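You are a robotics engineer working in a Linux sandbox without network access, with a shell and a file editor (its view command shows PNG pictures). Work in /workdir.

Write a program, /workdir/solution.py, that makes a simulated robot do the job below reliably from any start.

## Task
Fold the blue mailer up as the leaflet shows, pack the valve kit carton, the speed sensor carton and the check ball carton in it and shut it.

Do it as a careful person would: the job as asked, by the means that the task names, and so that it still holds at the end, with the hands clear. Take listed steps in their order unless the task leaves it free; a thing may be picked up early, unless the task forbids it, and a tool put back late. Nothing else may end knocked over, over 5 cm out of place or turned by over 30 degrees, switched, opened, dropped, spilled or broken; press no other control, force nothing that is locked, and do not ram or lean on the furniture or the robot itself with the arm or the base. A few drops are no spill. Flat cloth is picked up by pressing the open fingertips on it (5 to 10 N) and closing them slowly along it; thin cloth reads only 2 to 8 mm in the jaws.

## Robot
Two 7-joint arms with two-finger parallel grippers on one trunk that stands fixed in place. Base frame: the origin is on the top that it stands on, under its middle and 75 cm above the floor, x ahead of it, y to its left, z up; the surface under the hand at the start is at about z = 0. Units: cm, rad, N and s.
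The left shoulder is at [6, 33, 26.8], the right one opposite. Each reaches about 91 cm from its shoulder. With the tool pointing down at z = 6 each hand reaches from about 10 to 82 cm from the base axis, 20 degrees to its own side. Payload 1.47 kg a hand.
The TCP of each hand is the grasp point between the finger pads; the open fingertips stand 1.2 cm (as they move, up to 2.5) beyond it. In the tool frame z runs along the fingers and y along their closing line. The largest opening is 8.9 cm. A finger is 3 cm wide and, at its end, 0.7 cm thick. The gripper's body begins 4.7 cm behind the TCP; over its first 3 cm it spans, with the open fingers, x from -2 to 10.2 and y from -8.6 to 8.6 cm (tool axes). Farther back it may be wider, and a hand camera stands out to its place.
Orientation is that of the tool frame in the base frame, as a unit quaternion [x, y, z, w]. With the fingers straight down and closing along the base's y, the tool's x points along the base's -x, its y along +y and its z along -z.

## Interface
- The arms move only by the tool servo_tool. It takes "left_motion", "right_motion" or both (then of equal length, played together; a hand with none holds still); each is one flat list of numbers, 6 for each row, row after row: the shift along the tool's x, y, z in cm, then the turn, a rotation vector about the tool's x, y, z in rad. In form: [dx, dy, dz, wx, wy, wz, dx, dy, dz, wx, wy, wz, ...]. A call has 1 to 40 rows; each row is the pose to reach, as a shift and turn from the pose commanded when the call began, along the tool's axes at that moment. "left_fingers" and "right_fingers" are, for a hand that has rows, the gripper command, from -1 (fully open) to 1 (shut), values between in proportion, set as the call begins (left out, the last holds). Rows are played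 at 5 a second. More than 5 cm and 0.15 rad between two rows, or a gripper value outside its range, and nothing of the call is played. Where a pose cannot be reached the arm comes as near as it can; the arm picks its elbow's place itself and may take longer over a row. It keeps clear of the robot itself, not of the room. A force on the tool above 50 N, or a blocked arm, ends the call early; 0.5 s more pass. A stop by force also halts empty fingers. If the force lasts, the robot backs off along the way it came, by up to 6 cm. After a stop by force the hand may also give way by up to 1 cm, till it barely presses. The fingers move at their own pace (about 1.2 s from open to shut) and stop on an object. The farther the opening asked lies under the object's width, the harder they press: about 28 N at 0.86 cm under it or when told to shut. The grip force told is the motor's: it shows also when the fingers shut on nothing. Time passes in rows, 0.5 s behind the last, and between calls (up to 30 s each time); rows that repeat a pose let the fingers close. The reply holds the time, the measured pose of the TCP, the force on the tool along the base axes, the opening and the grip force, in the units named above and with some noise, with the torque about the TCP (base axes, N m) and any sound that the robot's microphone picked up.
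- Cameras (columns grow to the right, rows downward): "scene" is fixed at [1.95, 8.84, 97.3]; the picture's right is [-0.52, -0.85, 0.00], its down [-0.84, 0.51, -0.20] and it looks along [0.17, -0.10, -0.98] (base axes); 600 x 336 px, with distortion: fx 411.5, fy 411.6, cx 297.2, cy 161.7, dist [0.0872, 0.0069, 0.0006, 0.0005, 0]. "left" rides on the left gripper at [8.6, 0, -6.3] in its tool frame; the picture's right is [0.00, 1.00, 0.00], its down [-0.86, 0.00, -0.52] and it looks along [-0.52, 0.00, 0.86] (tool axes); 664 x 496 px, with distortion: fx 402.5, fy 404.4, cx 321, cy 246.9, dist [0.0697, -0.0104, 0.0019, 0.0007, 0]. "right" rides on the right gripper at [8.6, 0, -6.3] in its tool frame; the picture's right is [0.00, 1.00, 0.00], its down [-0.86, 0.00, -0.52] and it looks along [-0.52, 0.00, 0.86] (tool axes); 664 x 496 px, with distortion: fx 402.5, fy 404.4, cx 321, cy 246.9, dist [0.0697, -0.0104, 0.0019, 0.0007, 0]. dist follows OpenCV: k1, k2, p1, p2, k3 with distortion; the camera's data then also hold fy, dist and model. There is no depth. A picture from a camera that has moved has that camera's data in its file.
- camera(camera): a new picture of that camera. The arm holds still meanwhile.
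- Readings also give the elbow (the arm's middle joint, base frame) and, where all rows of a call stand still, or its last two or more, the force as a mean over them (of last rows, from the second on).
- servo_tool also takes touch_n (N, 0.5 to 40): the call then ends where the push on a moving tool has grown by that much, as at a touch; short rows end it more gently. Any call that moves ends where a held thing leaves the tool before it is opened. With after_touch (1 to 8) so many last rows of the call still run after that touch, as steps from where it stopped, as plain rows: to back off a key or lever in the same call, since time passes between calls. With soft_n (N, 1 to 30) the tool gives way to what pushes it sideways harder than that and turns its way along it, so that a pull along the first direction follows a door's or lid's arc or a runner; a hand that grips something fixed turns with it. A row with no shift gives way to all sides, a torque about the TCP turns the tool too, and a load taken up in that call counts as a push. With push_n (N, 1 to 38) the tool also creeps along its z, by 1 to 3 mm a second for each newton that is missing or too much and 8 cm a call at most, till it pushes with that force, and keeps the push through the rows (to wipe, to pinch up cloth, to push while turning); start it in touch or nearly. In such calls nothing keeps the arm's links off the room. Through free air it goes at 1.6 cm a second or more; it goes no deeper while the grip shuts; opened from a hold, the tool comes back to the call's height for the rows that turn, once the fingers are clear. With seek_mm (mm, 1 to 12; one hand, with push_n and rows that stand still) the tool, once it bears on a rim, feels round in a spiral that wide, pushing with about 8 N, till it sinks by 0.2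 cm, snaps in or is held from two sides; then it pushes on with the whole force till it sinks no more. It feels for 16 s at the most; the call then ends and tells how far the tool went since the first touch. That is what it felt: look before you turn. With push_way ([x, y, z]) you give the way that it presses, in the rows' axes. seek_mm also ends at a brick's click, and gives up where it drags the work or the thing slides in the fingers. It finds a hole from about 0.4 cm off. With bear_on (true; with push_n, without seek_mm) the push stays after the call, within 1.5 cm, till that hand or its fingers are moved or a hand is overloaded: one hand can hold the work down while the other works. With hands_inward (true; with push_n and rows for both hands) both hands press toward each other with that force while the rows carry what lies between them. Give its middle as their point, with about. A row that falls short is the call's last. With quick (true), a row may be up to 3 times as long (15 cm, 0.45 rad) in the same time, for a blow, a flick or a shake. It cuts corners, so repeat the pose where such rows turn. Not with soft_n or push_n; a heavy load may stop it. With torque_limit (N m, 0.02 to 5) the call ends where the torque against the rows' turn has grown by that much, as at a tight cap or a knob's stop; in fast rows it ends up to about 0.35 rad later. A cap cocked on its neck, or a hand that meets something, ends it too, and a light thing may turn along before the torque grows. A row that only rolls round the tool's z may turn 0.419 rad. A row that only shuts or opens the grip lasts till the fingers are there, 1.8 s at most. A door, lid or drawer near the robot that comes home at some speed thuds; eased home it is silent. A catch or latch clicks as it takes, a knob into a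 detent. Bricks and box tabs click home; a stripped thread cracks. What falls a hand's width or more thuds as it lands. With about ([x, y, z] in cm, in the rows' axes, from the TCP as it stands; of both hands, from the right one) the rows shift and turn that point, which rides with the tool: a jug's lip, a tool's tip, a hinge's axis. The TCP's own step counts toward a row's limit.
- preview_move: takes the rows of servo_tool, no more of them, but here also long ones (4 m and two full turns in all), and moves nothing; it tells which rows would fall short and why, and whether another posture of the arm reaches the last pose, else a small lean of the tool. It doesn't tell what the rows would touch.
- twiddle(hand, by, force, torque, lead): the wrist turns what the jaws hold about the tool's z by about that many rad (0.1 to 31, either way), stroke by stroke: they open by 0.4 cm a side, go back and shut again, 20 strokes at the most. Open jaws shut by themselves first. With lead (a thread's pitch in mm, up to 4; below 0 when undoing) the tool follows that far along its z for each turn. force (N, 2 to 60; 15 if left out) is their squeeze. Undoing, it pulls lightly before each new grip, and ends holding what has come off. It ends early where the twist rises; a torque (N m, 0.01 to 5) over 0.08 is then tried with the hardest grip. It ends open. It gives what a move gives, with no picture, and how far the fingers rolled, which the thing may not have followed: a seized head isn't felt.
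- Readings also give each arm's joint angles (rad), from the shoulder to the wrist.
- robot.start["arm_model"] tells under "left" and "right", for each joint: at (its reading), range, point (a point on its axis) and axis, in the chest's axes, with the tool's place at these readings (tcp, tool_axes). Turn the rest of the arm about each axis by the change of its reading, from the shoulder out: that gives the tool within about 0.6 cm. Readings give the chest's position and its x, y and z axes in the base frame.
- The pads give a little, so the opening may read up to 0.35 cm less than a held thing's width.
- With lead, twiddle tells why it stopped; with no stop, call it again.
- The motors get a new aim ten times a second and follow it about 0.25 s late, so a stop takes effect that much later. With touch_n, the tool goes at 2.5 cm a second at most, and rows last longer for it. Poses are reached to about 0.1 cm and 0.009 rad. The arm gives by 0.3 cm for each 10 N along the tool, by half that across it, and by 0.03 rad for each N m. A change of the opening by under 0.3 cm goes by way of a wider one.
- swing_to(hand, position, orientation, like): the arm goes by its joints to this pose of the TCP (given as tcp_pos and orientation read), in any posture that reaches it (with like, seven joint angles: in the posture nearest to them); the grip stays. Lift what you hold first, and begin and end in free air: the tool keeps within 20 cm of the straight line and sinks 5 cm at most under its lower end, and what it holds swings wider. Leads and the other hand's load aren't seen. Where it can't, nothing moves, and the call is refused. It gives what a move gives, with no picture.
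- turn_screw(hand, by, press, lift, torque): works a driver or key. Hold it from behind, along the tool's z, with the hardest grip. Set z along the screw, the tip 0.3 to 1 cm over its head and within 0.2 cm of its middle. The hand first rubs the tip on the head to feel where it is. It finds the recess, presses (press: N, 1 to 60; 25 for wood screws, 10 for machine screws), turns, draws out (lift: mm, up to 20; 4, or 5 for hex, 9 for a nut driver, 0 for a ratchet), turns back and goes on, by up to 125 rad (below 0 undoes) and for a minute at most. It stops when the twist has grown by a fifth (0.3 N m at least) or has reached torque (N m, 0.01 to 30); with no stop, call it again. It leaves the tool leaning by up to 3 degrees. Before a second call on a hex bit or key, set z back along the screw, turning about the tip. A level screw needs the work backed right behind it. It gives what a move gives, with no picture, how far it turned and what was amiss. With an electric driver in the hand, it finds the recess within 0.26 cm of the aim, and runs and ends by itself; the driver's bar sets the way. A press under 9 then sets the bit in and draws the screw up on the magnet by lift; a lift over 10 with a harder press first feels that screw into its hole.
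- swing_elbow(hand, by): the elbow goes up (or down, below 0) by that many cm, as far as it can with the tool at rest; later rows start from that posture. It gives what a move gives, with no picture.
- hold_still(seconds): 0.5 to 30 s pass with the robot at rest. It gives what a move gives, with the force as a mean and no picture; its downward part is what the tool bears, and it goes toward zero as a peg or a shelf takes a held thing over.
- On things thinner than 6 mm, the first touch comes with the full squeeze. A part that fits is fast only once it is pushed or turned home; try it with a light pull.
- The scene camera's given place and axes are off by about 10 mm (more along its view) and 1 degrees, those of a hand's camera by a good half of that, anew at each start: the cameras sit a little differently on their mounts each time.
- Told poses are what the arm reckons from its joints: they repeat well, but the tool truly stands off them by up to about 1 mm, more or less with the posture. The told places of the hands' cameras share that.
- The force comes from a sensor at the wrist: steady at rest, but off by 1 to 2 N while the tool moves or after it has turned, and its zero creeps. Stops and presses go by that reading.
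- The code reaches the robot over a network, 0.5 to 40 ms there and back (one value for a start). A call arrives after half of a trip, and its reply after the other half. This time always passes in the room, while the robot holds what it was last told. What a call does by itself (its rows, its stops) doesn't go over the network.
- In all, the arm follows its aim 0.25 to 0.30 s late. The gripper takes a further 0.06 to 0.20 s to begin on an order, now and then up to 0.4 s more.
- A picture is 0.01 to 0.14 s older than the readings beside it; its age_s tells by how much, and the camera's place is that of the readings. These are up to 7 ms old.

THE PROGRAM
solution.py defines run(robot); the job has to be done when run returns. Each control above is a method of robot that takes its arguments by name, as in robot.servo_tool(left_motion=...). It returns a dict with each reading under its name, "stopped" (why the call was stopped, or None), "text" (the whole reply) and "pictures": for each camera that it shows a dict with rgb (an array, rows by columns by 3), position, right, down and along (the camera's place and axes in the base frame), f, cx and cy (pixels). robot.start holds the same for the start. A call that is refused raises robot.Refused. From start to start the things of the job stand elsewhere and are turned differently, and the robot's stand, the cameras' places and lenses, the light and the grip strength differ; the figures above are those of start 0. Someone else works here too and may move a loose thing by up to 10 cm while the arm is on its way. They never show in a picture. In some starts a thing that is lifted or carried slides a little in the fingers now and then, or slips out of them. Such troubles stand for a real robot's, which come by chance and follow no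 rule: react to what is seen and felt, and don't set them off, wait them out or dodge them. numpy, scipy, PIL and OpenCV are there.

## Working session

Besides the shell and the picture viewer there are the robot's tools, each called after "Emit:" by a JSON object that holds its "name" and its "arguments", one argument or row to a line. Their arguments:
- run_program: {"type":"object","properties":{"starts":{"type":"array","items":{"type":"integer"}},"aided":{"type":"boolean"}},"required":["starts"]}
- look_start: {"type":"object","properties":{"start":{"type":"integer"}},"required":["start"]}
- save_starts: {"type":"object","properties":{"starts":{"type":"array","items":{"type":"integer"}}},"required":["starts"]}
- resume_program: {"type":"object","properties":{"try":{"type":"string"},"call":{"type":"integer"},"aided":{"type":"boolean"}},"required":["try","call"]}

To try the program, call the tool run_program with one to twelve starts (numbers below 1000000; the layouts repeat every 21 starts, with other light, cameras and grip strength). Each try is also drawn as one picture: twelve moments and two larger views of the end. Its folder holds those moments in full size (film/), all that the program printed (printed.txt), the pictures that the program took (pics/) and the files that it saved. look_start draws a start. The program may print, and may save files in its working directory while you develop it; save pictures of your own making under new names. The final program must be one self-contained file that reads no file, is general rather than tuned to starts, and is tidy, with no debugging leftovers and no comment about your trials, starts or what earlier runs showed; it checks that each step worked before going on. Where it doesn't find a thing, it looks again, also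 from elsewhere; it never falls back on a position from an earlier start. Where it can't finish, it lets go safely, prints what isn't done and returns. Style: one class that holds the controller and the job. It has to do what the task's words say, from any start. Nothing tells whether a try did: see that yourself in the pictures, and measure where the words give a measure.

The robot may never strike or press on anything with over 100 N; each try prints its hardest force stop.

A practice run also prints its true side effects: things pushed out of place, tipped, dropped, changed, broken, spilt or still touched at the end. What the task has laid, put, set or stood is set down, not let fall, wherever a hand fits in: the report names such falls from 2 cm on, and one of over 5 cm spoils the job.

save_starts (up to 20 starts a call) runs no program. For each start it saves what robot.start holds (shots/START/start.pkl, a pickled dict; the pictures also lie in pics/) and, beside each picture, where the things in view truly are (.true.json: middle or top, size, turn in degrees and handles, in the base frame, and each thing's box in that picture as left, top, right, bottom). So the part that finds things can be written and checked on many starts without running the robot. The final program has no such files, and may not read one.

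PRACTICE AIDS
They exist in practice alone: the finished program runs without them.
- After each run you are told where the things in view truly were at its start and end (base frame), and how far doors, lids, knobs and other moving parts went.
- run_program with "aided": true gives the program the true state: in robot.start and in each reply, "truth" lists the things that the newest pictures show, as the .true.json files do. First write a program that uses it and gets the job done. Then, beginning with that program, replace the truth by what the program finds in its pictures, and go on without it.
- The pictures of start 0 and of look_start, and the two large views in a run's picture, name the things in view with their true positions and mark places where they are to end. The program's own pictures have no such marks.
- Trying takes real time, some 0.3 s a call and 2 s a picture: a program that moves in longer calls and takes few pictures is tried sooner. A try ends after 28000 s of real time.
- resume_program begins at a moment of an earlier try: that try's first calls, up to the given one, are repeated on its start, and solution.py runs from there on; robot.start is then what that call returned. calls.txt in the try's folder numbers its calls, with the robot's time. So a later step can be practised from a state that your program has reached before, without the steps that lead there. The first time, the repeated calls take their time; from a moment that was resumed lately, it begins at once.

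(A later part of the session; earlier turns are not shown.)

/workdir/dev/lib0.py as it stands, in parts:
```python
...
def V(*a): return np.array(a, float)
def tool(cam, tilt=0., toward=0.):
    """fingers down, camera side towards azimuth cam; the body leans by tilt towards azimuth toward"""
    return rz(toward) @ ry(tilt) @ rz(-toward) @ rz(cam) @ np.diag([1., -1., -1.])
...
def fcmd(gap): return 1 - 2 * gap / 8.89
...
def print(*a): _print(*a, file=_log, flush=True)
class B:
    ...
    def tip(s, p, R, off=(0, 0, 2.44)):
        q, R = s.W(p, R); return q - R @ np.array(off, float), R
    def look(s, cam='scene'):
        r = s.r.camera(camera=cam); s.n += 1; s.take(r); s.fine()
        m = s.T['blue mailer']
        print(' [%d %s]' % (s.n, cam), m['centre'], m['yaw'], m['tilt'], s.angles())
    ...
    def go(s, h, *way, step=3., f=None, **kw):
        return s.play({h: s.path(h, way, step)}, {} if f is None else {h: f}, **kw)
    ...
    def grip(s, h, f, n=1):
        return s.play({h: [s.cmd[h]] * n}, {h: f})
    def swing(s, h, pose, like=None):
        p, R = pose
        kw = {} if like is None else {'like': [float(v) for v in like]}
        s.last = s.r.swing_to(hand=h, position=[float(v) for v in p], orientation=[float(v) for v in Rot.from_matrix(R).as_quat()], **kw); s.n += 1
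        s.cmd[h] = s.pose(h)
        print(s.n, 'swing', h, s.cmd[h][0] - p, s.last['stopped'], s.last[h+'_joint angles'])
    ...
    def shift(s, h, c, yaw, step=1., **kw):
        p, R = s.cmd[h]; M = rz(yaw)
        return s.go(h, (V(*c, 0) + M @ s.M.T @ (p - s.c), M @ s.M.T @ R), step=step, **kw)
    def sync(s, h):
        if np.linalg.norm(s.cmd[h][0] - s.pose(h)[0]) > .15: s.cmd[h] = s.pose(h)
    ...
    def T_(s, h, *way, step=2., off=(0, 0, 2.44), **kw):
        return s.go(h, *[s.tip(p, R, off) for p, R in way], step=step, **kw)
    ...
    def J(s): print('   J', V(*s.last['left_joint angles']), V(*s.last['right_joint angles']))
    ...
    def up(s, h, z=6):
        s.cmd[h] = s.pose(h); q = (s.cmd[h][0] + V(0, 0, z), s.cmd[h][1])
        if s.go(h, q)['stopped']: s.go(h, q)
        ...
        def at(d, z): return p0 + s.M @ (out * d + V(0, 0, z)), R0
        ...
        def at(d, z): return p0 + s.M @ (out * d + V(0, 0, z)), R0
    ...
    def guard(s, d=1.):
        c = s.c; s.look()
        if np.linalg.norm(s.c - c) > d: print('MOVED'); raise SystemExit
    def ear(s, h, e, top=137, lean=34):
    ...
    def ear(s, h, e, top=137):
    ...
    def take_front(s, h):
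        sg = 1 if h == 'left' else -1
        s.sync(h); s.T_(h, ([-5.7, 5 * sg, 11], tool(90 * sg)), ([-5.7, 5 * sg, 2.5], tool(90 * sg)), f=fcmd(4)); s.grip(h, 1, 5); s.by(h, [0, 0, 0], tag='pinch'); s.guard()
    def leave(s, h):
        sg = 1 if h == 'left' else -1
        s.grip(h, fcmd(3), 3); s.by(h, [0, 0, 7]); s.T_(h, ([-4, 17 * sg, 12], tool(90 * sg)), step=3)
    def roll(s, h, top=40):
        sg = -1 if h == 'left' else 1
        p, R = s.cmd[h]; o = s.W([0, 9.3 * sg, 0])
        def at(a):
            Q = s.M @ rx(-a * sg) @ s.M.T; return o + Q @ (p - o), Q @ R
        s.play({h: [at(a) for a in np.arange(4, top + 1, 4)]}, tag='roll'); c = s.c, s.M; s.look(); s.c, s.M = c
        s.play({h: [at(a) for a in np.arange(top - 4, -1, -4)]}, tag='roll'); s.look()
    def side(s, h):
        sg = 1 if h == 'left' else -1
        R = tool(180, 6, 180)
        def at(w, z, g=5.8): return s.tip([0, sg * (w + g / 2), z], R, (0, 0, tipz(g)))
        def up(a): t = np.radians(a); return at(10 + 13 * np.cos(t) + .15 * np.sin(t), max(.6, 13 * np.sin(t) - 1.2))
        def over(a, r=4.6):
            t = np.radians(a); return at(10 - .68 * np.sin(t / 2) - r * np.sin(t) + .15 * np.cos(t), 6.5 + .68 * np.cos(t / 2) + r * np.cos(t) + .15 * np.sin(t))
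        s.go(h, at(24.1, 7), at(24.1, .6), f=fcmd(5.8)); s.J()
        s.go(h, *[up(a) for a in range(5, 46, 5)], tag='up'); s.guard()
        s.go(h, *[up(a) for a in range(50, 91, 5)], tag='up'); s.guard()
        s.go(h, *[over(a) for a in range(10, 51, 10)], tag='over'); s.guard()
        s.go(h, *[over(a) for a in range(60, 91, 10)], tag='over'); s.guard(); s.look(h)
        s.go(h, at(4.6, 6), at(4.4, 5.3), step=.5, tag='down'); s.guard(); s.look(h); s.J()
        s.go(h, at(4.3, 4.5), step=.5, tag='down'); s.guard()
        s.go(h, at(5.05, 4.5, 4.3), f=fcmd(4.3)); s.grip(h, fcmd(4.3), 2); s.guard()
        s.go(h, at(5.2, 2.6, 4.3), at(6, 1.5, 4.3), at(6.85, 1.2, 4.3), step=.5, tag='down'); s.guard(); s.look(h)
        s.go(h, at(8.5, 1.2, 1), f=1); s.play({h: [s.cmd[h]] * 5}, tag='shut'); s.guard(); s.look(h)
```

View /workdir/tmp/m.png

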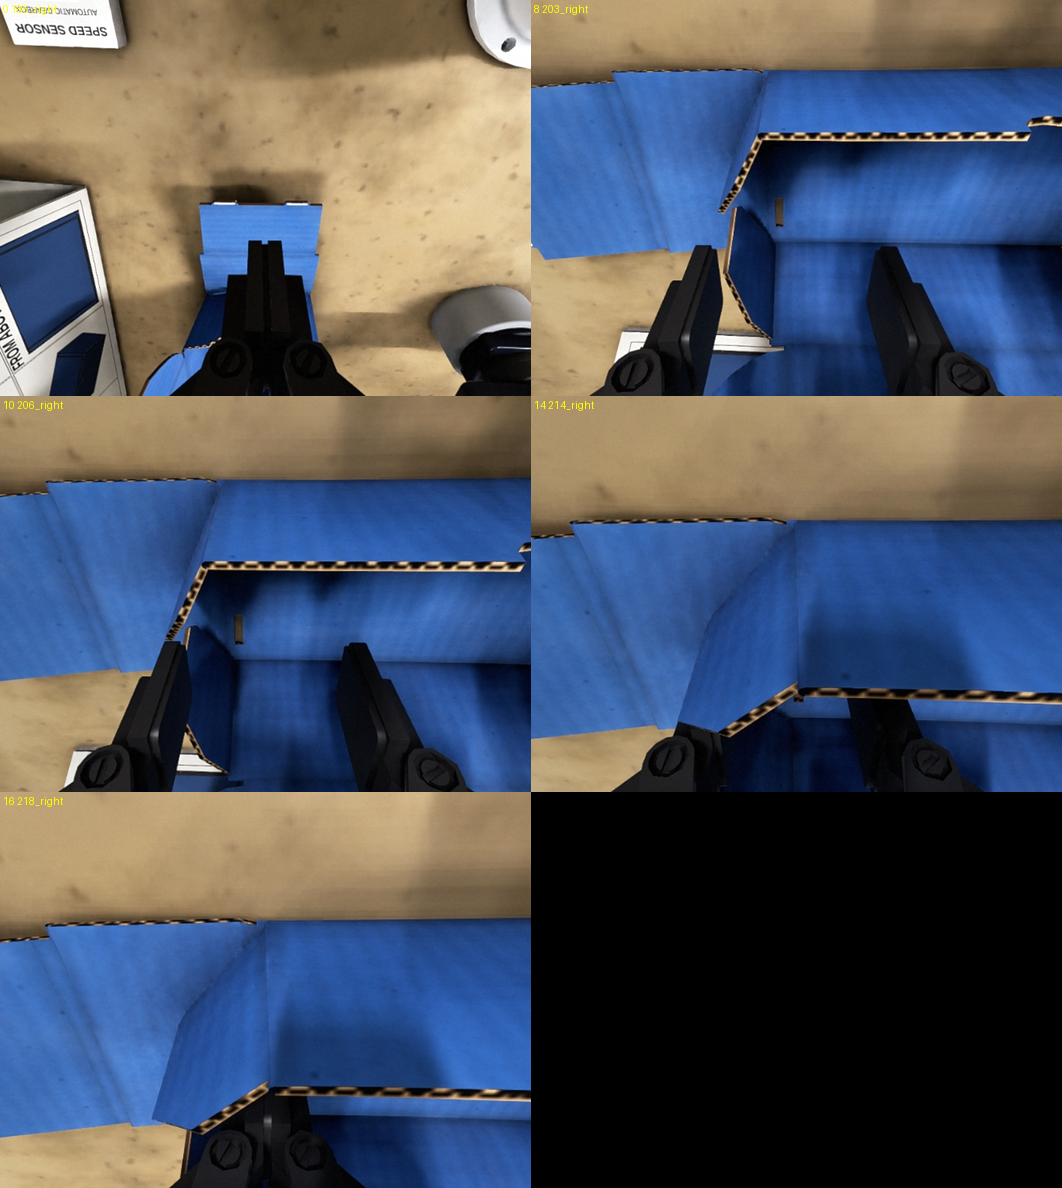

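```bash
cd /workdir; python3 - <<'E'
s=open('dev/lib0.py').read()
s=s.replace("max(.6, 13 * np.sin(t) - 1.2))","max(.6, 13 * np.sin(t) - np.interp(a, [30, 70], [2, 1.2])))")
s=s.replace("*[up(a) for a in range(5, 46, 5)], tag='up'); s.guard()","*[up(a) for a in range(5, 46, 5)], tag='up'); s.guard()\n        if s.old[('left' if sg > 0 else 'right') + ' outer wall'] < 25: raise SystemExit")
open('dev/lib0.py','w').write(s)
E
dev/x <<'EOF'
def run(robot):
    b = B(robot); b.look(); 
    b.shift('left', (29, 5), 0)
    b.go('right', (V(30, -34, 28), tool(-90)))
    b.roll('left', 64)
    b.grip('left', fcmd(2.5), 3); b.look(); b.sync('left'); b.T_('left', ([-5.6, 6.3, 2.5], tool(90))); b.grip('left', 1, 4); b.look()
    b.swing('right', b.tip([0, -27, 12], tool(180, 6, 180)), like=[.9,0,0,2.7,0,.4,-2.1])
    b.side('right')
    b.grip('right', fcmd(3), 4); b.look()
EOF
```

```text
(no output)
```

Emit:
{"name": "resume_program", "arguments": {
  "try": "runs/044_start0",
  "call": 142,
  "aided": true
}}

```text
start 0: the program ran to its end; ended at 279 s after 16 calls; force stops 0; side effects: parts mailer front is still touched; picture: runs/046_start0/film.png
truly, at the start (base frame, cm): blue mailer middle [13.0, -0.9, 0.2], turned -92.0 degrees; valve kit carton middle [23.6, 23.8, 0.9], turned -110.0 degrees; blue mailer inside top [13.4, -0.9, 0.3], turned -92.0 degrees; speed sensor carton middle [32.5, -20.9, 0.9], turned 63.0 degrees; check ball carton middle [23.1, -22.9, 0.8], turned 168.0 degrees; leaflet middle [51.6, 3.6, 13.3], turned -95.0 degrees; blue mailer left lid wing middle [30.3, 9.1, 0.2], turned to 0.0 degrees (shut 90.0, open 0.0); blue mailer tuck flap middle [38.0, -1.7, 0.2], turned to 0.0 degrees (shut 90.0, open 0.0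); blue mailer lid middle [29.9, -1.4, 0.2], turned to 0.0 degrees (shut 90.0, open 0.0); blue mailer left back ear middle [21.8, 10.2, 0.2], turned to -0.0 degrees (shut 90.0, open 0.0); blue mailer back wall middle [21.6, -1.2, 0.2], turned to -0.0 degrees (shut 90.0, open 0.0); blue mailer right lid wing middle [29.6, -11.9, 0.2], turned to 0.0 degrees (shut 90.0, open 0.0); blue mailer right back ear middle [21.0, -12.5, 0.2], turned to -0.0 degrees (shut 90.0, open 0.0); blue mailer left outer wall middle [13.4, 11.6, 0.2], turned to 0.0 degrees (shut 90.0, open 0.0); blue mailer left wall top middle [13.5, 15.1, 0.2], turned to -0.0 degrees (shut 90.0, open 0.0); blue mailer left inner wall middle [13.6, 18.5, 0.2], turned to -0.0 degrees (shut 90.0, open 0.0)
truly, at the end (base frame, cm): blue mailer middle [29.0, 4.9, 0.2], turned -90.0 degrees; valve kit carton middle [33.0, 33.0, 0.9], turned 179.0 degrees; blue mailer inside top [29.4, 4.9, 0.3], turned -90.0 degrees; speed sensor carton middle [37.9, -29.9, 0.9], turned 0.0 degrees; check ball carton middle [30.1, -34.9, 0.8], turned -180.0 degrees; blue mailer left front ear middle [25.8, 14.9, 3.2], turned to 65.8 degrees (shut 90.0, open 0.0); blue mailer front wall middle [23.6, 5.0, 3.3], turned to 89.9 degrees (shut 90.0, open 0.0); blue mailer right inner wall middle [28.9, -14.4, 1.6], turned to -1.6 degrees (shut 90.0, open 0.0); blue mailer left outer wall middle [29.1, 17.4, 0.2], turned to 0.3 degrees (shut 90.0, open 0.0); blue mailer left back ear middle [33.3, 14.9, 3.7], turned to 65.6 degrees (shut 90.0, open 0.0); blue mailer right wall top middle [28.9, -11.0, 1.0], turned to 3.8 degrees (shut 90.0, open 0.0); blue mailer left wall top middle [29.1, 20.9, 0.2], turned to 0.0 degrees (shut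 90.0, open 0.0); blue mailer right outer wall middle [28.9, -7.5, 0.6], turned to 6.9 degrees (shut 90.0, open 0.0); blue mailer back wall middle [35.4, 4.9, 3.2], turned to 72.0 degrees (shut 90.0, open 0.0); blue mailer right front ear middle [25.7, -5.1, 3.2], turned to 65.0 degrees (shut 90.0, open 0.0); blue mailer right back ear middle [33.2, -5.1, 3.7], turned to 65.7 degrees (shut 90.0, open 0.0)
truly, parts that move: blue mailer left lid wing turns from 90 (shut) to 0 (open) degrees: 0 at the start, 0 to 0.1 on the way, 0.1 at the end; blue mailer tuck flap turns from 90 (shut) to 0 (open) degrees: 0 at the start, 0 to 4.2 on the way, 4.2 at the end; blue mailer lid turns from 90 (shut) to 0 (open) degrees: 0 at the start, 0 to 1 on the way, 0.4 at the end; blue mailer left back ear turns from 90 (shut) to 0 (open) degrees: -0 at the start, -0 to 65.8 on the way, 65.6 at the end; blue mailer back wall turns from 90 (shut) to 0 (open) degrees: -0 at the start, -0 to 86.9 on the way, 72 at the end; blue mailer right lid wing turns from 90 (shut) to 0 (open) degrees: 0 at the start, 0 to 0.3 on the way, 0.1 at the end; blue mailer right back ear turns from 90 (shut) to 0 (open) degrees: -0 at the start, -12.8 to 131.9 on the way, 65.7 at the end; blue mailer left outer wall turns from 90 (shut) to 0 (open) degrees: 0 at the start, 0 to 4.3 on the way, 0.3 at the end
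```

```bash
cd /workdir; dev/l "cut -c1-230"; tail -1 $(ls -d runs/*|tail -1)/calls.txt; python3 dev/m.py - 2 0.7 3 -4 hand
```

```text
/workdir/runs/046_start0
09:39:26
 [1 scene] [24.9, 5.0, 0.2] -90.0 0 front 90, Lfront ear 66, Lback ear 66, Rfront ear 66, back 80, Rback ear 66
4 roll l tip [-1.3  -5.34 14.  ] err [ 0.01 -0.01  0.12] F [0.2 0.7 0.8] gap 0.33 
 [5 scene] [29.1, -0.9, 8.4] -90.0 59 back 72, Rfront ear 87, Router 57, flap 4
6 roll l tip [-1.25  4.93  2.83] err [ 0.06 -0.    0.31] F [-0.91 -1.5   4.4 ] gap 0.28 
 [7 scene] [29.0, 4.7, 0.8] -90.0 4 Louter 4, Rfront ear 65
 [9 scene] [29.2, 4.9, 0.2] -90.0 0 front 86, Louter 0
 [12 scene] [29.0, 4.9, 0.2] -90.0 0 front 90
13 swing right [-0.01 -0.02 -0.02] None [0.67, -0.819, -0.204, 2.962, -0.255, 0.915, -2.464]
   J [ 0.73 -0.25  0.18  2.92  0.12  0.47  2.37] [ 0.58 -0.28 -0.22  3.08 -0.41  0.26 -2.37]
15 up r tip [ -0.03 -22.19   7.49] err [-0.05  0.01  0.01] F [0.1 0.1 0.4] gap 5.75 
 [16 scene] [29.0, 4.9, 0.2] -90.0 0 Rinner -2, Rwall top 4, Router 7
158 279.3 s camera
runs/046_start0 7 (840, 235)
```

View /workdir/tmp/m.png

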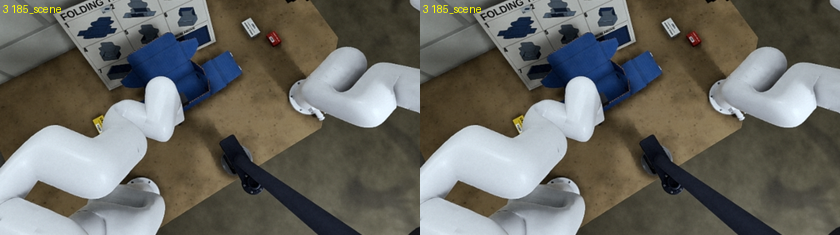

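```bash
cd /workdir; ls runs/046_start0/pics runs/046_start0/film; python3 - <<'E'
from PIL import Image
import glob
fs=sorted(glob.glob('runs/046_start0/pics/*scene.png'))
ims=[Image.open(f).crop((200,20,400,200)).resize((500,450),Image.LANCZOS) for f in fs[-6:]]
o=Image.new('RGB',(1500,900))
for k,i in enumerate(ims): o.paste(i,(500*(k%3),450*(k//3)))
o.save('tmp/m.png')
E
```

```text
runs/046_start0/film:
00_219s.png
01_232s.png
02_245s.png
03_253s.png
04_253s.png
05_261s.png
06_261s.png
07_265s.png
08_267s.png
09_270s.png
10_279s.png
11_279s.png

runs/046_start0/pics:
178_scene.json
178_scene.png
179_scene.json
179_scene.png
183_scene.json
183_scene.png
185_scene.json
185_scene.png
187_scene.json
187_scene.png
190_scene.json
190_scene.png
194_scene.json
194_scene.png
```

View /workdir/tmp/m.png

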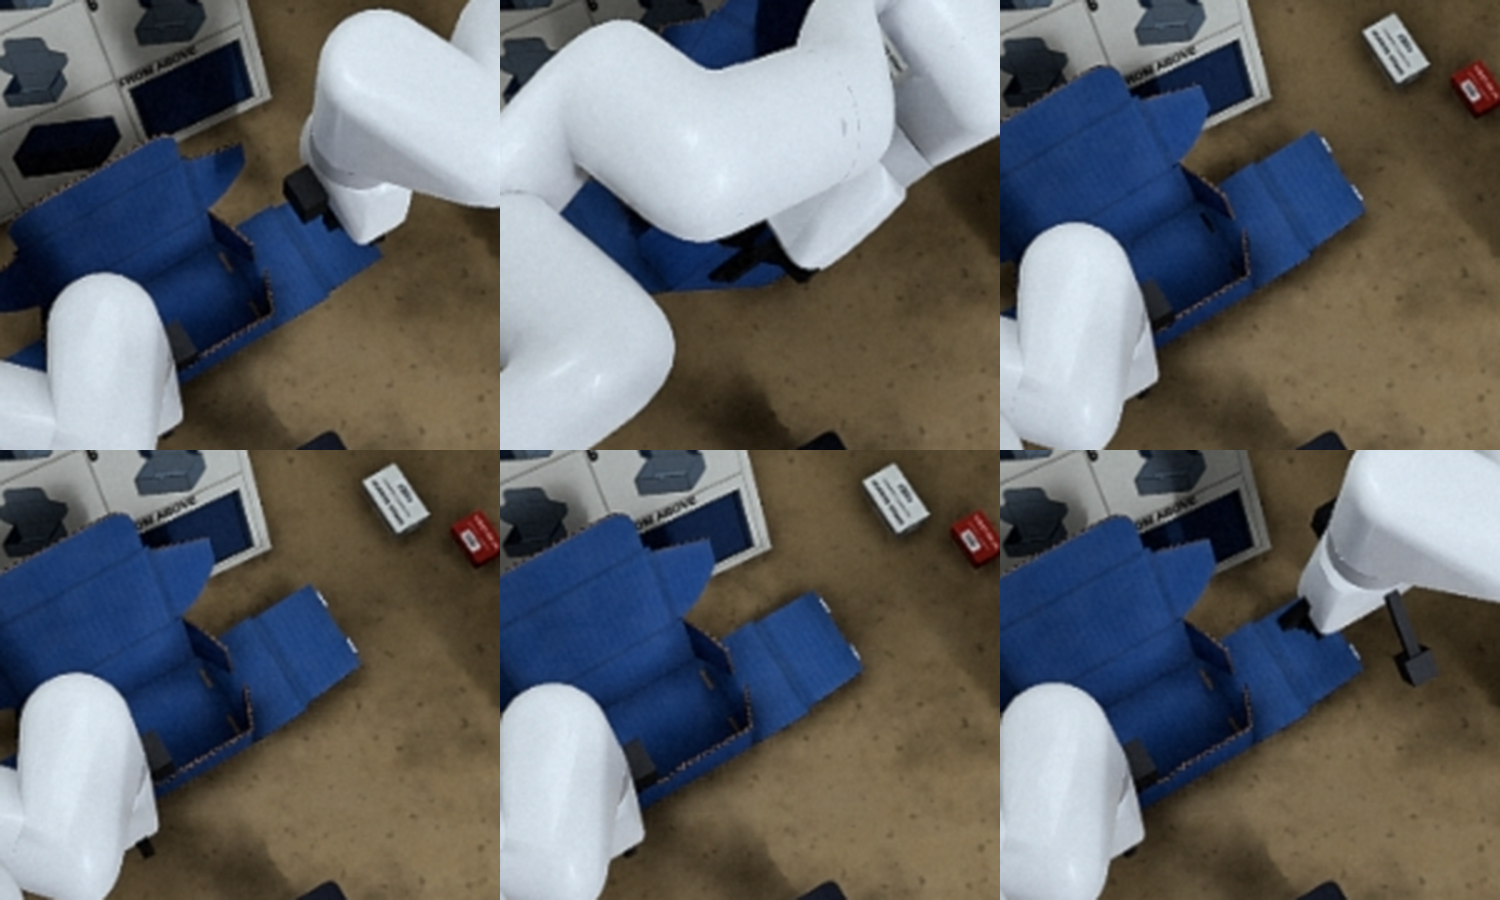

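```bash
cd /workdir; python3 - <<'E'
s=open('dev/lib0.py').read()
a=s.index("        s.go(h, at(24.1, 7), at(24.1, .6)"); b=s.index("        s.go(h, *[up(a) for a in range(50, 91, 5)]")
s=s[:a]+"""        name = ('left' if sg > 0 else 'right') + ' inner wall'
        t0 = np.degrees(np.arcsin((s.T[name]['centre'][2] - .15) / 10.1)); print('rest', t0)
        z = 13 * np.sin(np.radians(t0)) - 1.3; w = 10 + 13 * np.cos(np.radians(t0))
        s.go(h, at(w + 1.5, z + 3), at(w + 1.5, z), f=fcmd(5.8)); s.J()
        s.go(h, at(w + .2, z), *[up(a) for a in np.arange(t0 + 3, 46, 5)], tag='up', step=1); s.guard()
        if s.T[name]['centre'][2] < 5: raise SystemExit
"""+s[b:]
s=s.replace("13 * np.sin(t) - np.interp(a, [30, 70], [2, 1.2])))","13 * np.sin(t) - np.interp(a, [30, 70], [1.5, 1.2])))")
open('dev/lib0.py','w').write(s)
E
dev/x <<'EOF'
def run(robot):
    b = B(robot); b.look(); 
    b.swing('right', b.tip([0, -25, 12], tool(180, 6, 180)), like=[.9,0,0,2.7,0,.4,-2.1])
    b.side('right')
    b.grip('right', fcmd(3), 4); b.look()
EOF
```

```text
(no output)
```

Emit:
{"name": "resume_program", "arguments": {
  "try": "runs/046_start0",
  "call": 154,
  "aided": true
}}

```text
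start 0: the program crashed; ended at 275 s after 2 calls; force stops 0; side effects: parts mailer front is still touched; picture: runs/047_start0/film.png
truly, at the start (base frame, cm): blue mailer middle [13.0, -0.9, 0.2], turned -92.0 degrees; valve kit carton middle [23.6, 23.8, 0.9], turned -110.0 degrees; blue mailer inside top [13.4, -0.9, 0.3], turned -92.0 degrees; speed sensor carton middle [32.5, -20.9, 0.9], turned 63.0 degrees; check ball carton middle [23.1, -22.9, 0.8], turned 168.0 degrees; leaflet middle [51.6, 3.6, 13.3], turned -95.0 degrees; blue mailer left lid wing middle [30.3, 9.1, 0.2], turned to 0.0 degrees (shut 90.0, open 0.0); blue mailer tuck flap middle [38.0, -1.7, 0.2], turned to 0.0 degrees (shut 90.0, open 0.0); blue mailer lid middle [29.9, -1.4, 0.2], turned to 0.0 degrees (shut 90.0, open 0.0); blue mailer left back ear middle [21.8, 10.2, 0.2], turned to -0.0 degrees (shut 90.0, open 0.0); blue mailer back wall middle [21.6, -1.2, 0.2], turned to -0.0 degrees (shut 90.0, open 0.0); blue mailer right lid wing middle [29.6, -11.9, 0.2], turned to 0.0 degrees (shut 90.0, open 0.0); blue mailer right back ear middle [21.0, -12.5, 0.2], turned to -0.0 degrees (shut 90.0, open 0.0); blue mailer left outer wall middle [13.4, 11.6, 0.2], turned to 0.0 degrees (shut 90.0, open 0.0); blue mailer left wall top middle [13.5, 15.1, 0.2], turned to -0.0 degrees (shut 90.0, open 0.0); blue mailer left inner wall middle [13.6, 18.5, 0.2], turned to -0.0 degrees (shut 90.0, open 0.0)
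truly, at the end (base frame, cm): blue mailer middle [29.0, 4.9, 0.2], turned -90.0 degrees; valve kit carton middle [33.0, 33.0, 0.9], turned 179.0 degrees; blue mailer inside top [29.4, 4.9, 0.3], turned -90.0 degrees; speed sensor carton middle [37.9, -29.9, 0.9], turned 0.0 degrees; check ball carton middle [30.1, -34.9, 0.8], turned -180.0 degrees; blue mailer left front ear middle [25.8, 14.9, 3.2], turned to 65.8 degrees (shut 90.0, open 0.0); blue mailer front wall middle [23.6, 5.0, 3.3], turned to 90.0 degrees (shut 90.0, open 0.0); blue mailer left outer wall middle [29.0, 17.4, 0.2], turned to 0.3 degrees (shut 90.0, open 0.0); blue mailer left back ear middle [33.3, 14.9, 3.7], turned to 65.6 degrees (shut 90.0, open 0.0); blue mailer back wall middle [35.4, 4.9, 3.2], turned to 71.6 degrees (shut 90.0, open 0.0); blue mailer right inner wall middle [28.9, -14.4, 1.5], turned to 0.9 degrees (shut 90.0, open 0.0); blue mailer right wall top middle [28.9, -11.0, 1.0], turned to 0.8 degrees (shut 90.0, open 0.0); blue mailer left lid wing middle [38.1, 15.4, 11.1], turned to 0.1 degrees (shut 90.0, open 0.0); blue mailer right front ear middle [25.7, -5.1, 3.2], turned to 64.8 degrees (shut 90.0, open 0.0); blue mailer lid middle [38.0, 4.9, 11.1], turned to 0.4 degrees (shut 90.0, open 0.0); blue mailer right lid wing middle [38.0, -5.6, 11.1], turned to 0.1 degrees (shut 90.0, open 0.0)
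truly, parts that move: blue mailer left lid wing turns from 90 (shut) to 0 (open) degrees: 0 at the start, 0 to 0.1 on the way, 0.1 at the end; blue mailer tuck flap turns from 90 (shut) to 0 (open) degrees: 0 at the start, 0 to 4.2 on the way, 4.2 at the end; blue mailer lid turns from 90 (shut) to 0 (open) degrees: 0 at the start, 0 to 0.8 on the way, 0.4 at the end; blue mailer left back ear turns from 90 (shut) to 0 (open) degrees: -0 at the start, -0 to 65.7 on the way, 65.6 at the end; blue mailer back wall turns from 90 (shut) to 0 (open) degrees: -0 at the start, -0 to 80.3 on the way, 71.6 at the end; blue mailer right lid wing turns from 90 (shut) to 0 (open) degrees: 0 at the start, 0 to 0.1 on the way, 0.1 at the end; blue mailer right back ear turns from 90 (shut) to 0 (open) degrees: -0 at the start, -0 to 75.5 on the way, 65.7 at the end; blue mailer left outer wall turns from 90 (shut) to 0 (open) degrees: 0 at the start, 0 to 4.3 on the way, 0.3 at the end
Traceback (most recent call last):
  File "solution.py", line 345, in run
    b.side('right')
    ~~~~~~^^^^^^^^^
  File "solution.py", line 329, in side
    t0 = np.degrees(np.arcsin((s.T[name]['centre'][2] - .15) / 10.1)); print('rest', t0)
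                               ~~~^^^^^^
KeyError: 'right inner wall'
```

```bash
cd /workdir; dev/l "cut -c1-230"; tail -1 $(ls -d runs/*|tail -1)/calls.txt; python3 dev/m.py - 2 0.8 hand
```

```text
/workdir/runs/047_start0
09:41:09
 [1 scene] [29.0, 4.9, 0.2] -90.0 0 Lfront ear 66, front 90, Lback ear 66, back 72, Rfront ear 65, Rback ear 66, Router 7, flap 4
2 swing right [ 0.   -0.01  0.03] None [0.724, -0.761, -0.183, 2.934, -0.239, 0.887, -2.405]
156 275.1 s swing_toTraceback (most recent call last):
  File "/workdir/dev/m.py", line 16, in <module>
    W=int(max(i.width for i in ims)*sc);H=int(max(i.height for i in ims)*sc)
          ~~~^^^^^^^^^^^^^^^^^^^^^^
ValueError: max() iterable argument is empty
```

View /workdir/tmp/m.png

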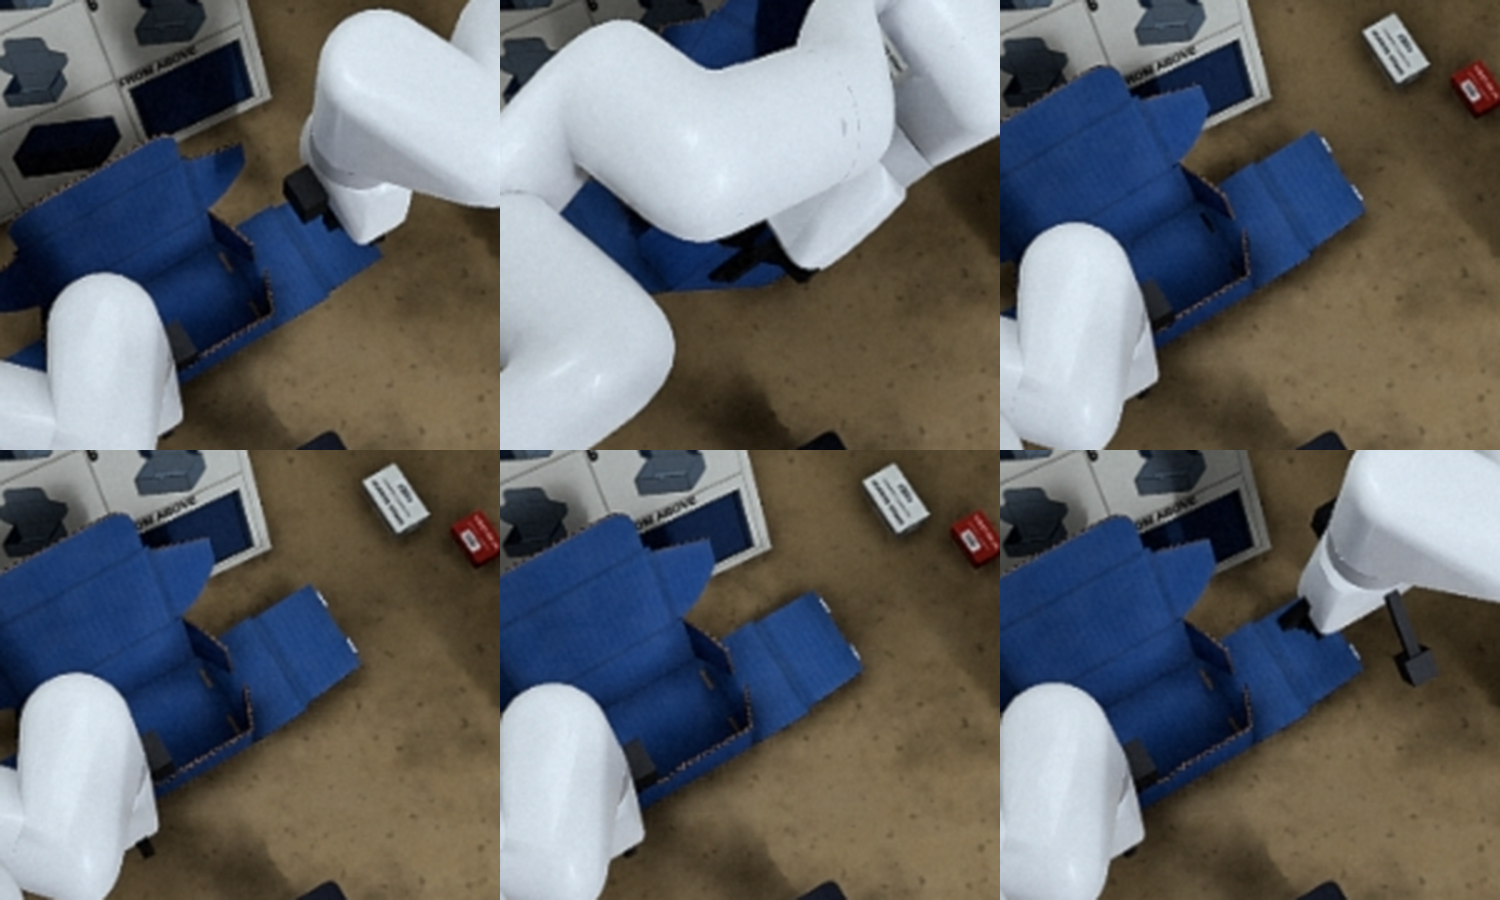

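```bash
cd /workdir; python3 - <<'E'
s=open('dev/lib0.py').read()
s=s.replace("""        t0 = np.degrees(np.arcsin((s.T[name]['centre'][2] - .15) / 10.1)); print('rest', t0)""","""        s.look(h); t0 = np.degrees(np.arcsin((s.T[name]['centre'][2] - .15) / 10.1)); print('rest', t0)""")
s=s.replace("([-5.7, 5 * sg, 11], tool(90 * sg)), ([-5.7, 5 * sg, 2.5], tool(90 * sg))","([-5.5, 6.3 * sg, 11], tool(90 * sg)), ([-5.45, 6.3 * sg, 2.5], tool(90 * sg))")
open('dev/lib0.py','w').write(s)
E
dev/x <<'EOF'
def run(robot):
    b = B(robot); b.look(); 
    b.up('right', 10); b.sync('right')
    for t in (3, 10, 30): robot.hold_still(seconds=t); b.old = {}; b.look()
    b.take_front('right'); b.shift('right', (25, -5), 0); b.look()
    b.ear('left', 1, 156); b.ear('left', -1, 152)
    b.leave('right'); b.look(); b.take_front('left')
    b.shift('left', (25, 5), 0); b.look()
    b.ear('right', 1, 156); b.ear('right', -1, 152)
    b.shift('left', (29, 5), 0)
    b.go('right', (V(30, -34, 28), tool(-90)))
    b.roll('left', 64)
    b.grip('left', fcmd(2.5), 3); b.look(); b.sync('left'); b.T_('left', ([-5.45, 6.3, 2.5], tool(90))); b.grip('left', 1, 4); b.look()
    b.swing('right', b.tip([0, -25, 12], tool(180, 6, 180)), like=[.9,0,0,2.7,0,.4,-2.1]); b.look('right')
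EOF
grep -n "" runs/041_start0/calls.txt | tail -8
```

```text
96:96 186.9 s servo_tool
97:97 186.9 s camera
98:98 187.9 s servo_tool
99:99 189.2 s servo_tool
100:100 192.6 s servo_tool
101:101 195.0 s servo_tool
102:102 195.8 s servo_tool
103:103 195.8 s camera
```

Emit:
{"name": "resume_program", "arguments": {
  "try": "runs/041_start0",
  "call": 97,
  "aided": true
}}

```text
start 0: the program ran to its end; ended at 321 s after 62 calls; force stops 0; side effects: parts mailer front is still touched; picture: runs/048_start0/film.png
truly, at the start (base frame, cm): blue mailer middle [13.0, -0.9, 0.2], turned -92.0 degrees; valve kit carton middle [23.6, 23.8, 0.9], turned -110.0 degrees; blue mailer inside top [13.4, -0.9, 0.3], turned -92.0 degrees; speed sensor carton middle [32.5, -20.9, 0.9], turned 63.0 degrees; check ball carton middle [23.1, -22.9, 0.8], turned 168.0 degrees; leaflet middle [51.6, 3.6, 13.3], turned -95.0 degrees; blue mailer left lid wing middle [30.3, 9.1, 0.2], turned to 0.0 degrees (shut 90.0, open 0.0); blue mailer tuck flap middle [38.0, -1.7, 0.2], turned to 0.0 degrees (shut 90.0, open 0.0); blue mailer lid middle [29.9, -1.4, 0.2], turned to 0.0 degrees (shut 90.0, open 0.0); blue mailer left back ear middle [21.8, 10.2, 0.2], turned to -0.0 degrees (shut 90.0, open 0.0); blue mailer back wall middle [21.6, -1.2, 0.2], turned to -0.0 degrees (shut 90.0, open 0.0); blue mailer right lid wing middle [29.6, -11.9, 0.2], turned to 0.0 degrees (shut 90.0, open 0.0); blue mailer right back ear middle [21.0, -12.5, 0.2], turned to -0.0 degrees (shut 90.0, open 0.0); blue mailer left outer wall middle [13.4, 11.6, 0.2], turned to 0.0 degrees (shut 90.0, open 0.0); blue mailer left wall top middle [13.5, 15.1, 0.2], turned to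 -0.0 degrees (shut 90.0, open 0.0); blue mailer left inner wall middle [13.6, 18.5, 0.2], turned to -0.0 degrees (shut 90.0, open 0.0)
truly, at the end (base frame, cm): blue mailer middle [29.0, 4.9, 0.2], turned -91.0 degrees; valve kit carton middle [33.0, 33.0, 0.9], turned 179.0 degrees; blue mailer inside top [29.4, 4.9, 0.3], turned -91.0 degrees; speed sensor carton middle [37.9, -29.9, 0.9], turned 0.0 degrees; check ball carton middle [30.1, -34.9, 0.8], turned -180.0 degrees; blue mailer left front ear middle [26.0, 14.4, 3.2], turned to 77.9 degrees (shut 90.0, open 0.0); blue mailer front wall middle [23.6, 5.0, 3.3], turned to 89.8 degrees (shut 90.0, open 0.0); blue mailer left outer wall middle [29.1, 17.4, 0.2], turned to 0.3 degrees (shut 90.0, open 0.0); blue mailer left back ear middle [33.1, 14.5, 3.7], turned to 73.6 degrees (shut 90.0, open 0.0); blue mailer right inner wall middle [28.8, -13.8, 3.9], turned to 0.7 degrees (shut 90.0, open 0.0); blue mailer back wall middle [35.2, 4.8, 3.2], turned to 74.5 degrees (shut 90.0, open 0.0); blue mailer right wall top middle [28.8, -10.6, 2.5], turned to 1.0 degrees (shut 90.0, open 0.0); blue mailer left lid wing middle [37.6, 15.3, 11.3], turned to -0.2 degrees (shut 90.0, open 0.0); blue mailer right front ear middle [25.8, -4.5, 3.2], turned to 80.6 degrees (shut 90.0, open 0.0); blue mailer lid middle [37.4, 4.8, 11.3], turned to 0.6 degrees (shut 90.0, open 0.0); blue mailer right lid wing middle [37.4, -5.7, 11.3], turned to -0.1 degrees (shut 90.0, open 0.0)
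truly, parts that move: blue mailer left lid wing turns from 90 (shut) to 0 (open) degrees: 0 at the start, -0.2 to 0.1 on the way, -0.2 at the end; blue mailer tuck flap turns from 90 (shut) to 0 (open) degrees: 0 at the start, 0 to 5.1 on the way, 4.2 at the end; blue mailer lid turns from 90 (shut) to 0 (open) degrees: 0 at the start, -0.4 to 1.5 on the way, 0.6 at the end; blue mailer left back ear turns from 90 (shut) to 0 (open) degrees: -0 at the start, -32 to 146.2 on the way, 73.6 at the end; blue mailer back wall turns from 90 (shut) to 0 (open) degrees: -0 at the start, -0 to 148.7 on the way, 74.5 at the end; blue mailer right lid wing turns from 90 (shut) to 0 (open) degrees: 0 at the start, -0.1 to 0.4 on the way, -0.1 at the end; blue mailer right back ear turns from 90 (shut) to 0 (open) degrees: -0 at the start, -32 to 145.7 on the way, 73.2 at the end; blue mailer left outer wall turns from 90 (shut) to 0 (open) degrees: 0 at the start, 0 to 0.6 on the way, 0.3 at the end
```

```bash
cd /workdir; dev/l "cut -c1-230" | grep -v "^   J"; tail -1 $(ls -d runs/*|tail -1)/calls.txt
```

```text
/workdir/runs/048_start0
09:46:01
 [1 scene] [24.9, 1.4, 0.2] -88.0 0 Rback ear -13, Rfront ear -34, front 85, back 84, flap 4, Lback ear -13
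 [4 scene] [24.9, 1.4, 0.2] -88.0 0 Rback ear -13, Rfront ear -34, back 84, front 85, flap 4, Lback ear -13
 [5 scene] [24.9, 1.4, 0.2] -88.0 0 Rback ear -13, Rfront ear -34, back 84, front 85, flap 4, Lback ear -13
 [6 scene] [24.9, 1.4, 0.2] -88.0 0 Rback ear -13, Rfront ear -34, back 84, front 85, flap 4, Lback ear -13
9 pinch r tip [-5.55 -6.31  2.55] err [-0.09 -0.01  0.05] F [0.41 0.39 0.3 ] gap 0.28 
 [10 scene] [24.8, 1.3, 0.2] -89.0 0 front 90, Lfront ear -34
 [12 scene] [25.0, -4.9, 0.2] -90.0 0 back 82
14 ear l tip [2.94 6.52 1.85] err [0.02 0.02 0.03] F [-0.5  0.1  0.2] gap 0.0 
 [15 scene] [25.1, -4.9, 0.2] -90.0 0 Lback ear 146, back 78
 [18 scene] [25.0, -4.9, 0.2] -90.0 0 Lback ear 74
20 ear l tip [-2.61  6.87  3.23] err [-0.01 -0.    0.01] F [ 1.01  0.89 -0.3 ] gap 0.0 
 [21 scene] [25.0, -4.9, 0.2] -89.0 0 Lfront ear 154
 [24 scene] [25.0, -4.9, 0.2] -90.0 0 Lfront ear 78
 [28 scene] [25.0, -4.9, 0.2] -90.0 0 
31 pinch l tip [-5.44  6.34  2.49] err [ 0.02  0.04 -0.01] F [ 0.3 -0.   0.1] gap 0.28 
 [32 scene] [24.9, -4.9, 0.2] -90.0 0 
 [34 scene] [25.0, 5.0, 0.2] -90.0 0 
36 ear r tip [ 2.9  -6.52  1.82] err [-0.02 -0.03 -0.01] F [-0.4  0.   0.5] gap 0.0 
 [37 scene] [25.1, 5.0, 0.2] -89.0 0 Rback ear 146
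 [40 scene] [25.0, 5.0, 0.2] -90.0 0 Rback ear 74
42 ear r tip [-2.65 -6.84  3.29] err [-0.05  0.01  0.07] F [ 1.1 -0.6  0.4] gap 0.0 
 [43 scene] [25.0, 4.9, 0.2] -90.0 0 Rfront ear 155
 [46 scene] [25.0, 5.0, 0.2] -90.0 0 Rfront ear 79
49 roll l tip [-1.36 -4.73 15.29] err [ 0.02 -0.04  0.13] F [-0.9  0.2  3.5] gap 0.28 
 [50 scene] [29.1, -0.4, 8.5] -89.0 64 back 75, Rfront ear 87, Router 64, Rback ear 80
51 roll l tip [-1.34  6.34  2.53] err [ 0.03 -0.02  0.03] F [-0.3  0.1  1.5] gap 0.28 
 [52 scene] [29.1, 4.9, 0.2] -90.0 0 Rfront ear 80, Rback ear 73, Router 21
 [54 scene] [29.0, 4.9, 0.2] -90.0 0 
 [57 scene] [29.0, 4.9, 0.2] -91.0 0 
58 swing right [-0.03 -0.02 -0.06] None [0.721, -0.766, -0.18, 2.939, -0.237, 0.887, -2.402]
 [59 right] [29.0, 4.9, 0.2] -91.0 0 
159 321.0 s camera
```

```bash
cd /workdir
dev/x <<'EOF'
def run(robot):
    b = B(robot); b.look(); 
    b.side('right')
    b.grip('right', fcmd(3), 4); b.look()
EOF
```

```text
(no output)
```

Emit:
{"name": "resume_program", "arguments": {
  "try": "runs/048_start0",
  "call": 159,
  "aided": true
}}

```text
start 0: the program ran to its end; ended at 341 s after 29 calls; force stops 0; side effects: parts mailer front is still touched; parts mailer right side is still touched; parts mailer right inner is still touched; picture: runs/049_start0/film.png
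truly, at the start (base frame, cm): blue mailer middle [13.0, -0.9, 0.2], turned -92.0 degrees; valve kit carton middle [23.6, 23.8, 0.9], turned -110.0 degrees; blue mailer inside top [13.4, -0.9, 0.3], turned -92.0 degrees; speed sensor carton middle [32.5, -20.9, 0.9], turned 63.0 degrees; check ball carton middle [23.1, -22.9, 0.8], turned 168.0 degrees; leaflet middle [51.6, 3.6, 13.3], turned -95.0 degrees; blue mailer left lid wing middle [30.3, 9.1, 0.2], turned to 0.0 degrees (shut 90.0, open 0.0); blue mailer tuck flap middle [38.0, -1.7, 0.2], turned to 0.0 degrees (shut 90.0, open 0.0); blue mailer lid middle [29.9, -1.4, 0.2], turned to 0.0 degrees (shut 90.0, open 0.0); blue mailer left back ear middle [21.8, 10.2, 0.2], turned to -0.0 degrees (shut 90.0, open 0.0); blue mailer back wall middle [21.6, -1.2, 0.2], turned to -0.0 degrees (shut 90.0, open 0.0); blue mailer right lid wing middle [29.6, -11.9, 0.2], turned to 0.0 degrees (shut 90.0, open 0.0); blue mailer right back ear middle [21.0, -12.5, 0.2], turned to -0.0 degrees (shut 90.0, open 0.0); blue mailer left outer wall middle [13.4, 11.6, 0.2], turned to 0.0 degrees (shut 90.0, open 0.0); blue mailer left wall top middle [13.5, 15.1, 0.2], turned to -0.0 degrees (shut 90.0, open 0.0); blue mailer left inner wall middle [13.6, 18.5, 0.2], turned to -0.0 degrees (shut 90.0, open 0.0)
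truly, at the end (base frame, cm): blue mailer middle [29.0, 5.0, 0.2], turned -90.0 degrees; valve kit carton middle [33.0, 33.0, 0.9], turned 179.0 degrees; blue mailer inside top [29.4, 5.0, 0.3], turned -90.0 degrees; blue mailer right inner wall middle [28.9, -2.5, 4.3], turned to 107.4 degrees (shut 90.0, open 0.0); blue mailer right wall top middle [28.9, -4.2, 6.7], turned to 43.5 degrees (shut 90.0, open 0.0); blue mailer right outer wall middle [28.9, -4.4, 3.3], turned to 89.2 degrees (shut 90.0, open 0.0); blue mailer right front ear middle [25.9, -4.0, 3.2], turned to 89.4 degrees (shut 90.0, open 0.0); blue mailer front wall middle [23.6, 5.0, 3.3], turned to 90.1 degrees (shut 90.0, open 0.0); blue mailer left outer wall middle [29.0, 17.5, 0.2], turned to 0.3 degrees (shut 90.0, open 0.0); blue mailer back wall middle [35.2, 4.9, 3.2], turned to 74.6 degrees (shut 90.0, open 0.0); blue mailer right lid wing middle [37.4, -5.6, 11.3], turned to -0.1 degrees (shut 90.0, open 0.0); blue mailer lid middle [37.4, 4.9, 11.3], turned to 0.2 degrees (shut 90.0, open 0.0); blue mailer left lid wing middle [37.5, 15.4, 11.3], turned to -0.2 degrees (shut 90.0, open 0.0); blue mailer tuck flap middle [39.3, 4.9, 19.1], turned to 4.2 degrees (shut 90.0, open 0.0); leaflet middle [51.6, 3.6, 13.3], turned -95.0 degrees
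truly, parts that move: blue mailer left lid wing turns from 90 (shut) to 0 (open) degrees: 0 at the start, -0.2 to 0.1 on the way, -0.2 at the end; blue mailer tuck flap turns from 90 (shut) to 0 (open) degrees: 0 at the start, -0.1 to 89.2 on the way, 4.2 at the end; blue mailer lid turns from 90 (shut) to 0 (open) degrees: 0 at the start, -1.4 to 3.3 on the way, 0.2 at the end; blue mailer left back ear turns from 90 (shut) to 0 (open) degrees: -0 at the start, -32 to 146.2 on the way, 73.6 at the end; blue mailer back wall turns from 90 (shut) to 0 (open) degrees: -0 at the start, -0.1 to 148.7 on the way, 74.6 at the end; blue mailer right lid wing turns from 90 (shut) to 0 (open) degrees: 0 at the start, -0.1 to 0.4 on the way, -0.1 at the end; blue mailer right back ear turns from 90 (shut) to 0 (open) degrees: -0 at the start, -32 to 145.7 on the way, 98.1 at the end; blue mailer left outer wall turns from 90 (shut) to 0 (open) degrees: 0 at the start, 0 to 0.6 on the way, 0.3 at the end
```

```bash
cd /workdir; dev/l "cut -c1-230"; tail -1 $(ls -d runs/*|tail -1)/calls.txt; python3 dev/m.py - 2 0.8 hand
```

```text
/workdir/runs/049_start0
12:02:53
 [1 scene] [29.0, 4.9, 0.2] -91.0 0 front 90, back 74, Rfront ear 81, Router 21, Rback ear 73
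 [2 right] [29.0, 4.9, 0.2] -91.0 0 
rest 21.79501976158386
   J [ 0.73 -0.26  0.18  2.92  0.1   0.48  2.38] [ 0.65 -0.47 -0.24  3.07 -0.34  0.46 -2.39]
4 up r tip [  0.07 -22.2    7.87] err [0.07 0.03 0.1 ] F [ 0.13 -2.5   2.8 ] gap 5.8 
 [5 scene] [28.9, 5.0, 0.2] -90.0 0 Rinner 6, Rwall top 6, Router 39, Rfront ear 85
6 up r tip [ -0.   -12.99  11.78] err [ 0.    0.07 -0.01] F [ 0.4 -0.5  0.4] gap 5.75 
 [7 scene] [29.0, 4.9, 0.2] -90.0 0 Router 88, Rback ear 89, Rfront ear 89
8 over r tip [ 0.05 -9.12 10.25] err [0.06 0.07 0.07] F [ 0.41 -1.3   1.4 ] gap 5.75 
 [9 scene] [29.0, 4.9, 0.2] -90.0 0 Rinner 14, Rwall top 32, Router 90, Rback ear 92, flap 4
10 over r tip [ 0.06 -7.78  7.22] err [0.06 0.05 0.1 ] F [ 0.8  -0.39  2.9 ] gap 5.75 
 [11 scene] [29.0, 4.9, 0.2] -90.0 0 Rwall top 61, Rinner 26, Rback ear 97
 [12 right] [29.0, 4.9, 0.2] -90.0 0 Lback ear 74
13 down r tip [ 0.09 -7.28  5.4 ] err [0.1  0.02 0.09] F [-0.2 -0.1  3.3] gap 5.85 
 [14 scene] [29.0, 4.9, 0.2] -90.0 0 Rwall top 64, Rinner 46
 [15 right] [29.0, 4.9, 0.2] -90.0 0 
   J [ 0.73 -0.26  0.18  2.92  0.1   0.48  2.38] [ 0.93 -0.04  0.03  2.61 -0.16  0.52 -2.05]
16 down r tip [ 0.14 -7.12  4.65] err [0.14 0.08 0.14] F [0.6 0.1 3. ] gap 5.85 
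 [17 scene] [29.0, 4.9, 0.2] -90.0 0 Rinner 58, Rwall top 61
 [20 scene] [29.0, 4.9, 0.2] -90.0 0 Rinner 64
21 down r tip [ 0.03 -7.35  3.99] err [0.04 1.65 2.78] F [ 0.1 -0.5  0.2] gap 4.4 stopped in row 3 (right hand): the held thing left the tool; the comma
 [22 scene] [29.0, 4.9, 0.3] -90.0 1 Rinner 76, Rwall top 56, front 91
 [23 right] [29.0, 4.9, 0.3] -90.0 1 
25 shut r tip [ 0.3  -8.32  2.34] err [ 0.02 -0.04 -0.01] F [ 1.53 -6.19  0.8 ] gap 1.88 
 [26 scene] [29.0, 5.1, 0.2] -90.0 0 Rinner 117, Rwall top 50
 [27 right] [29.0, 5.1, 0.2] -90.0 0 
 [29 scene] [29.0, 5.0, 0.2] -90.0 0 Rinner 107, Rwall top 44
188 341.3 s camera
runs/049_start0 17 (1062, 1188)
```

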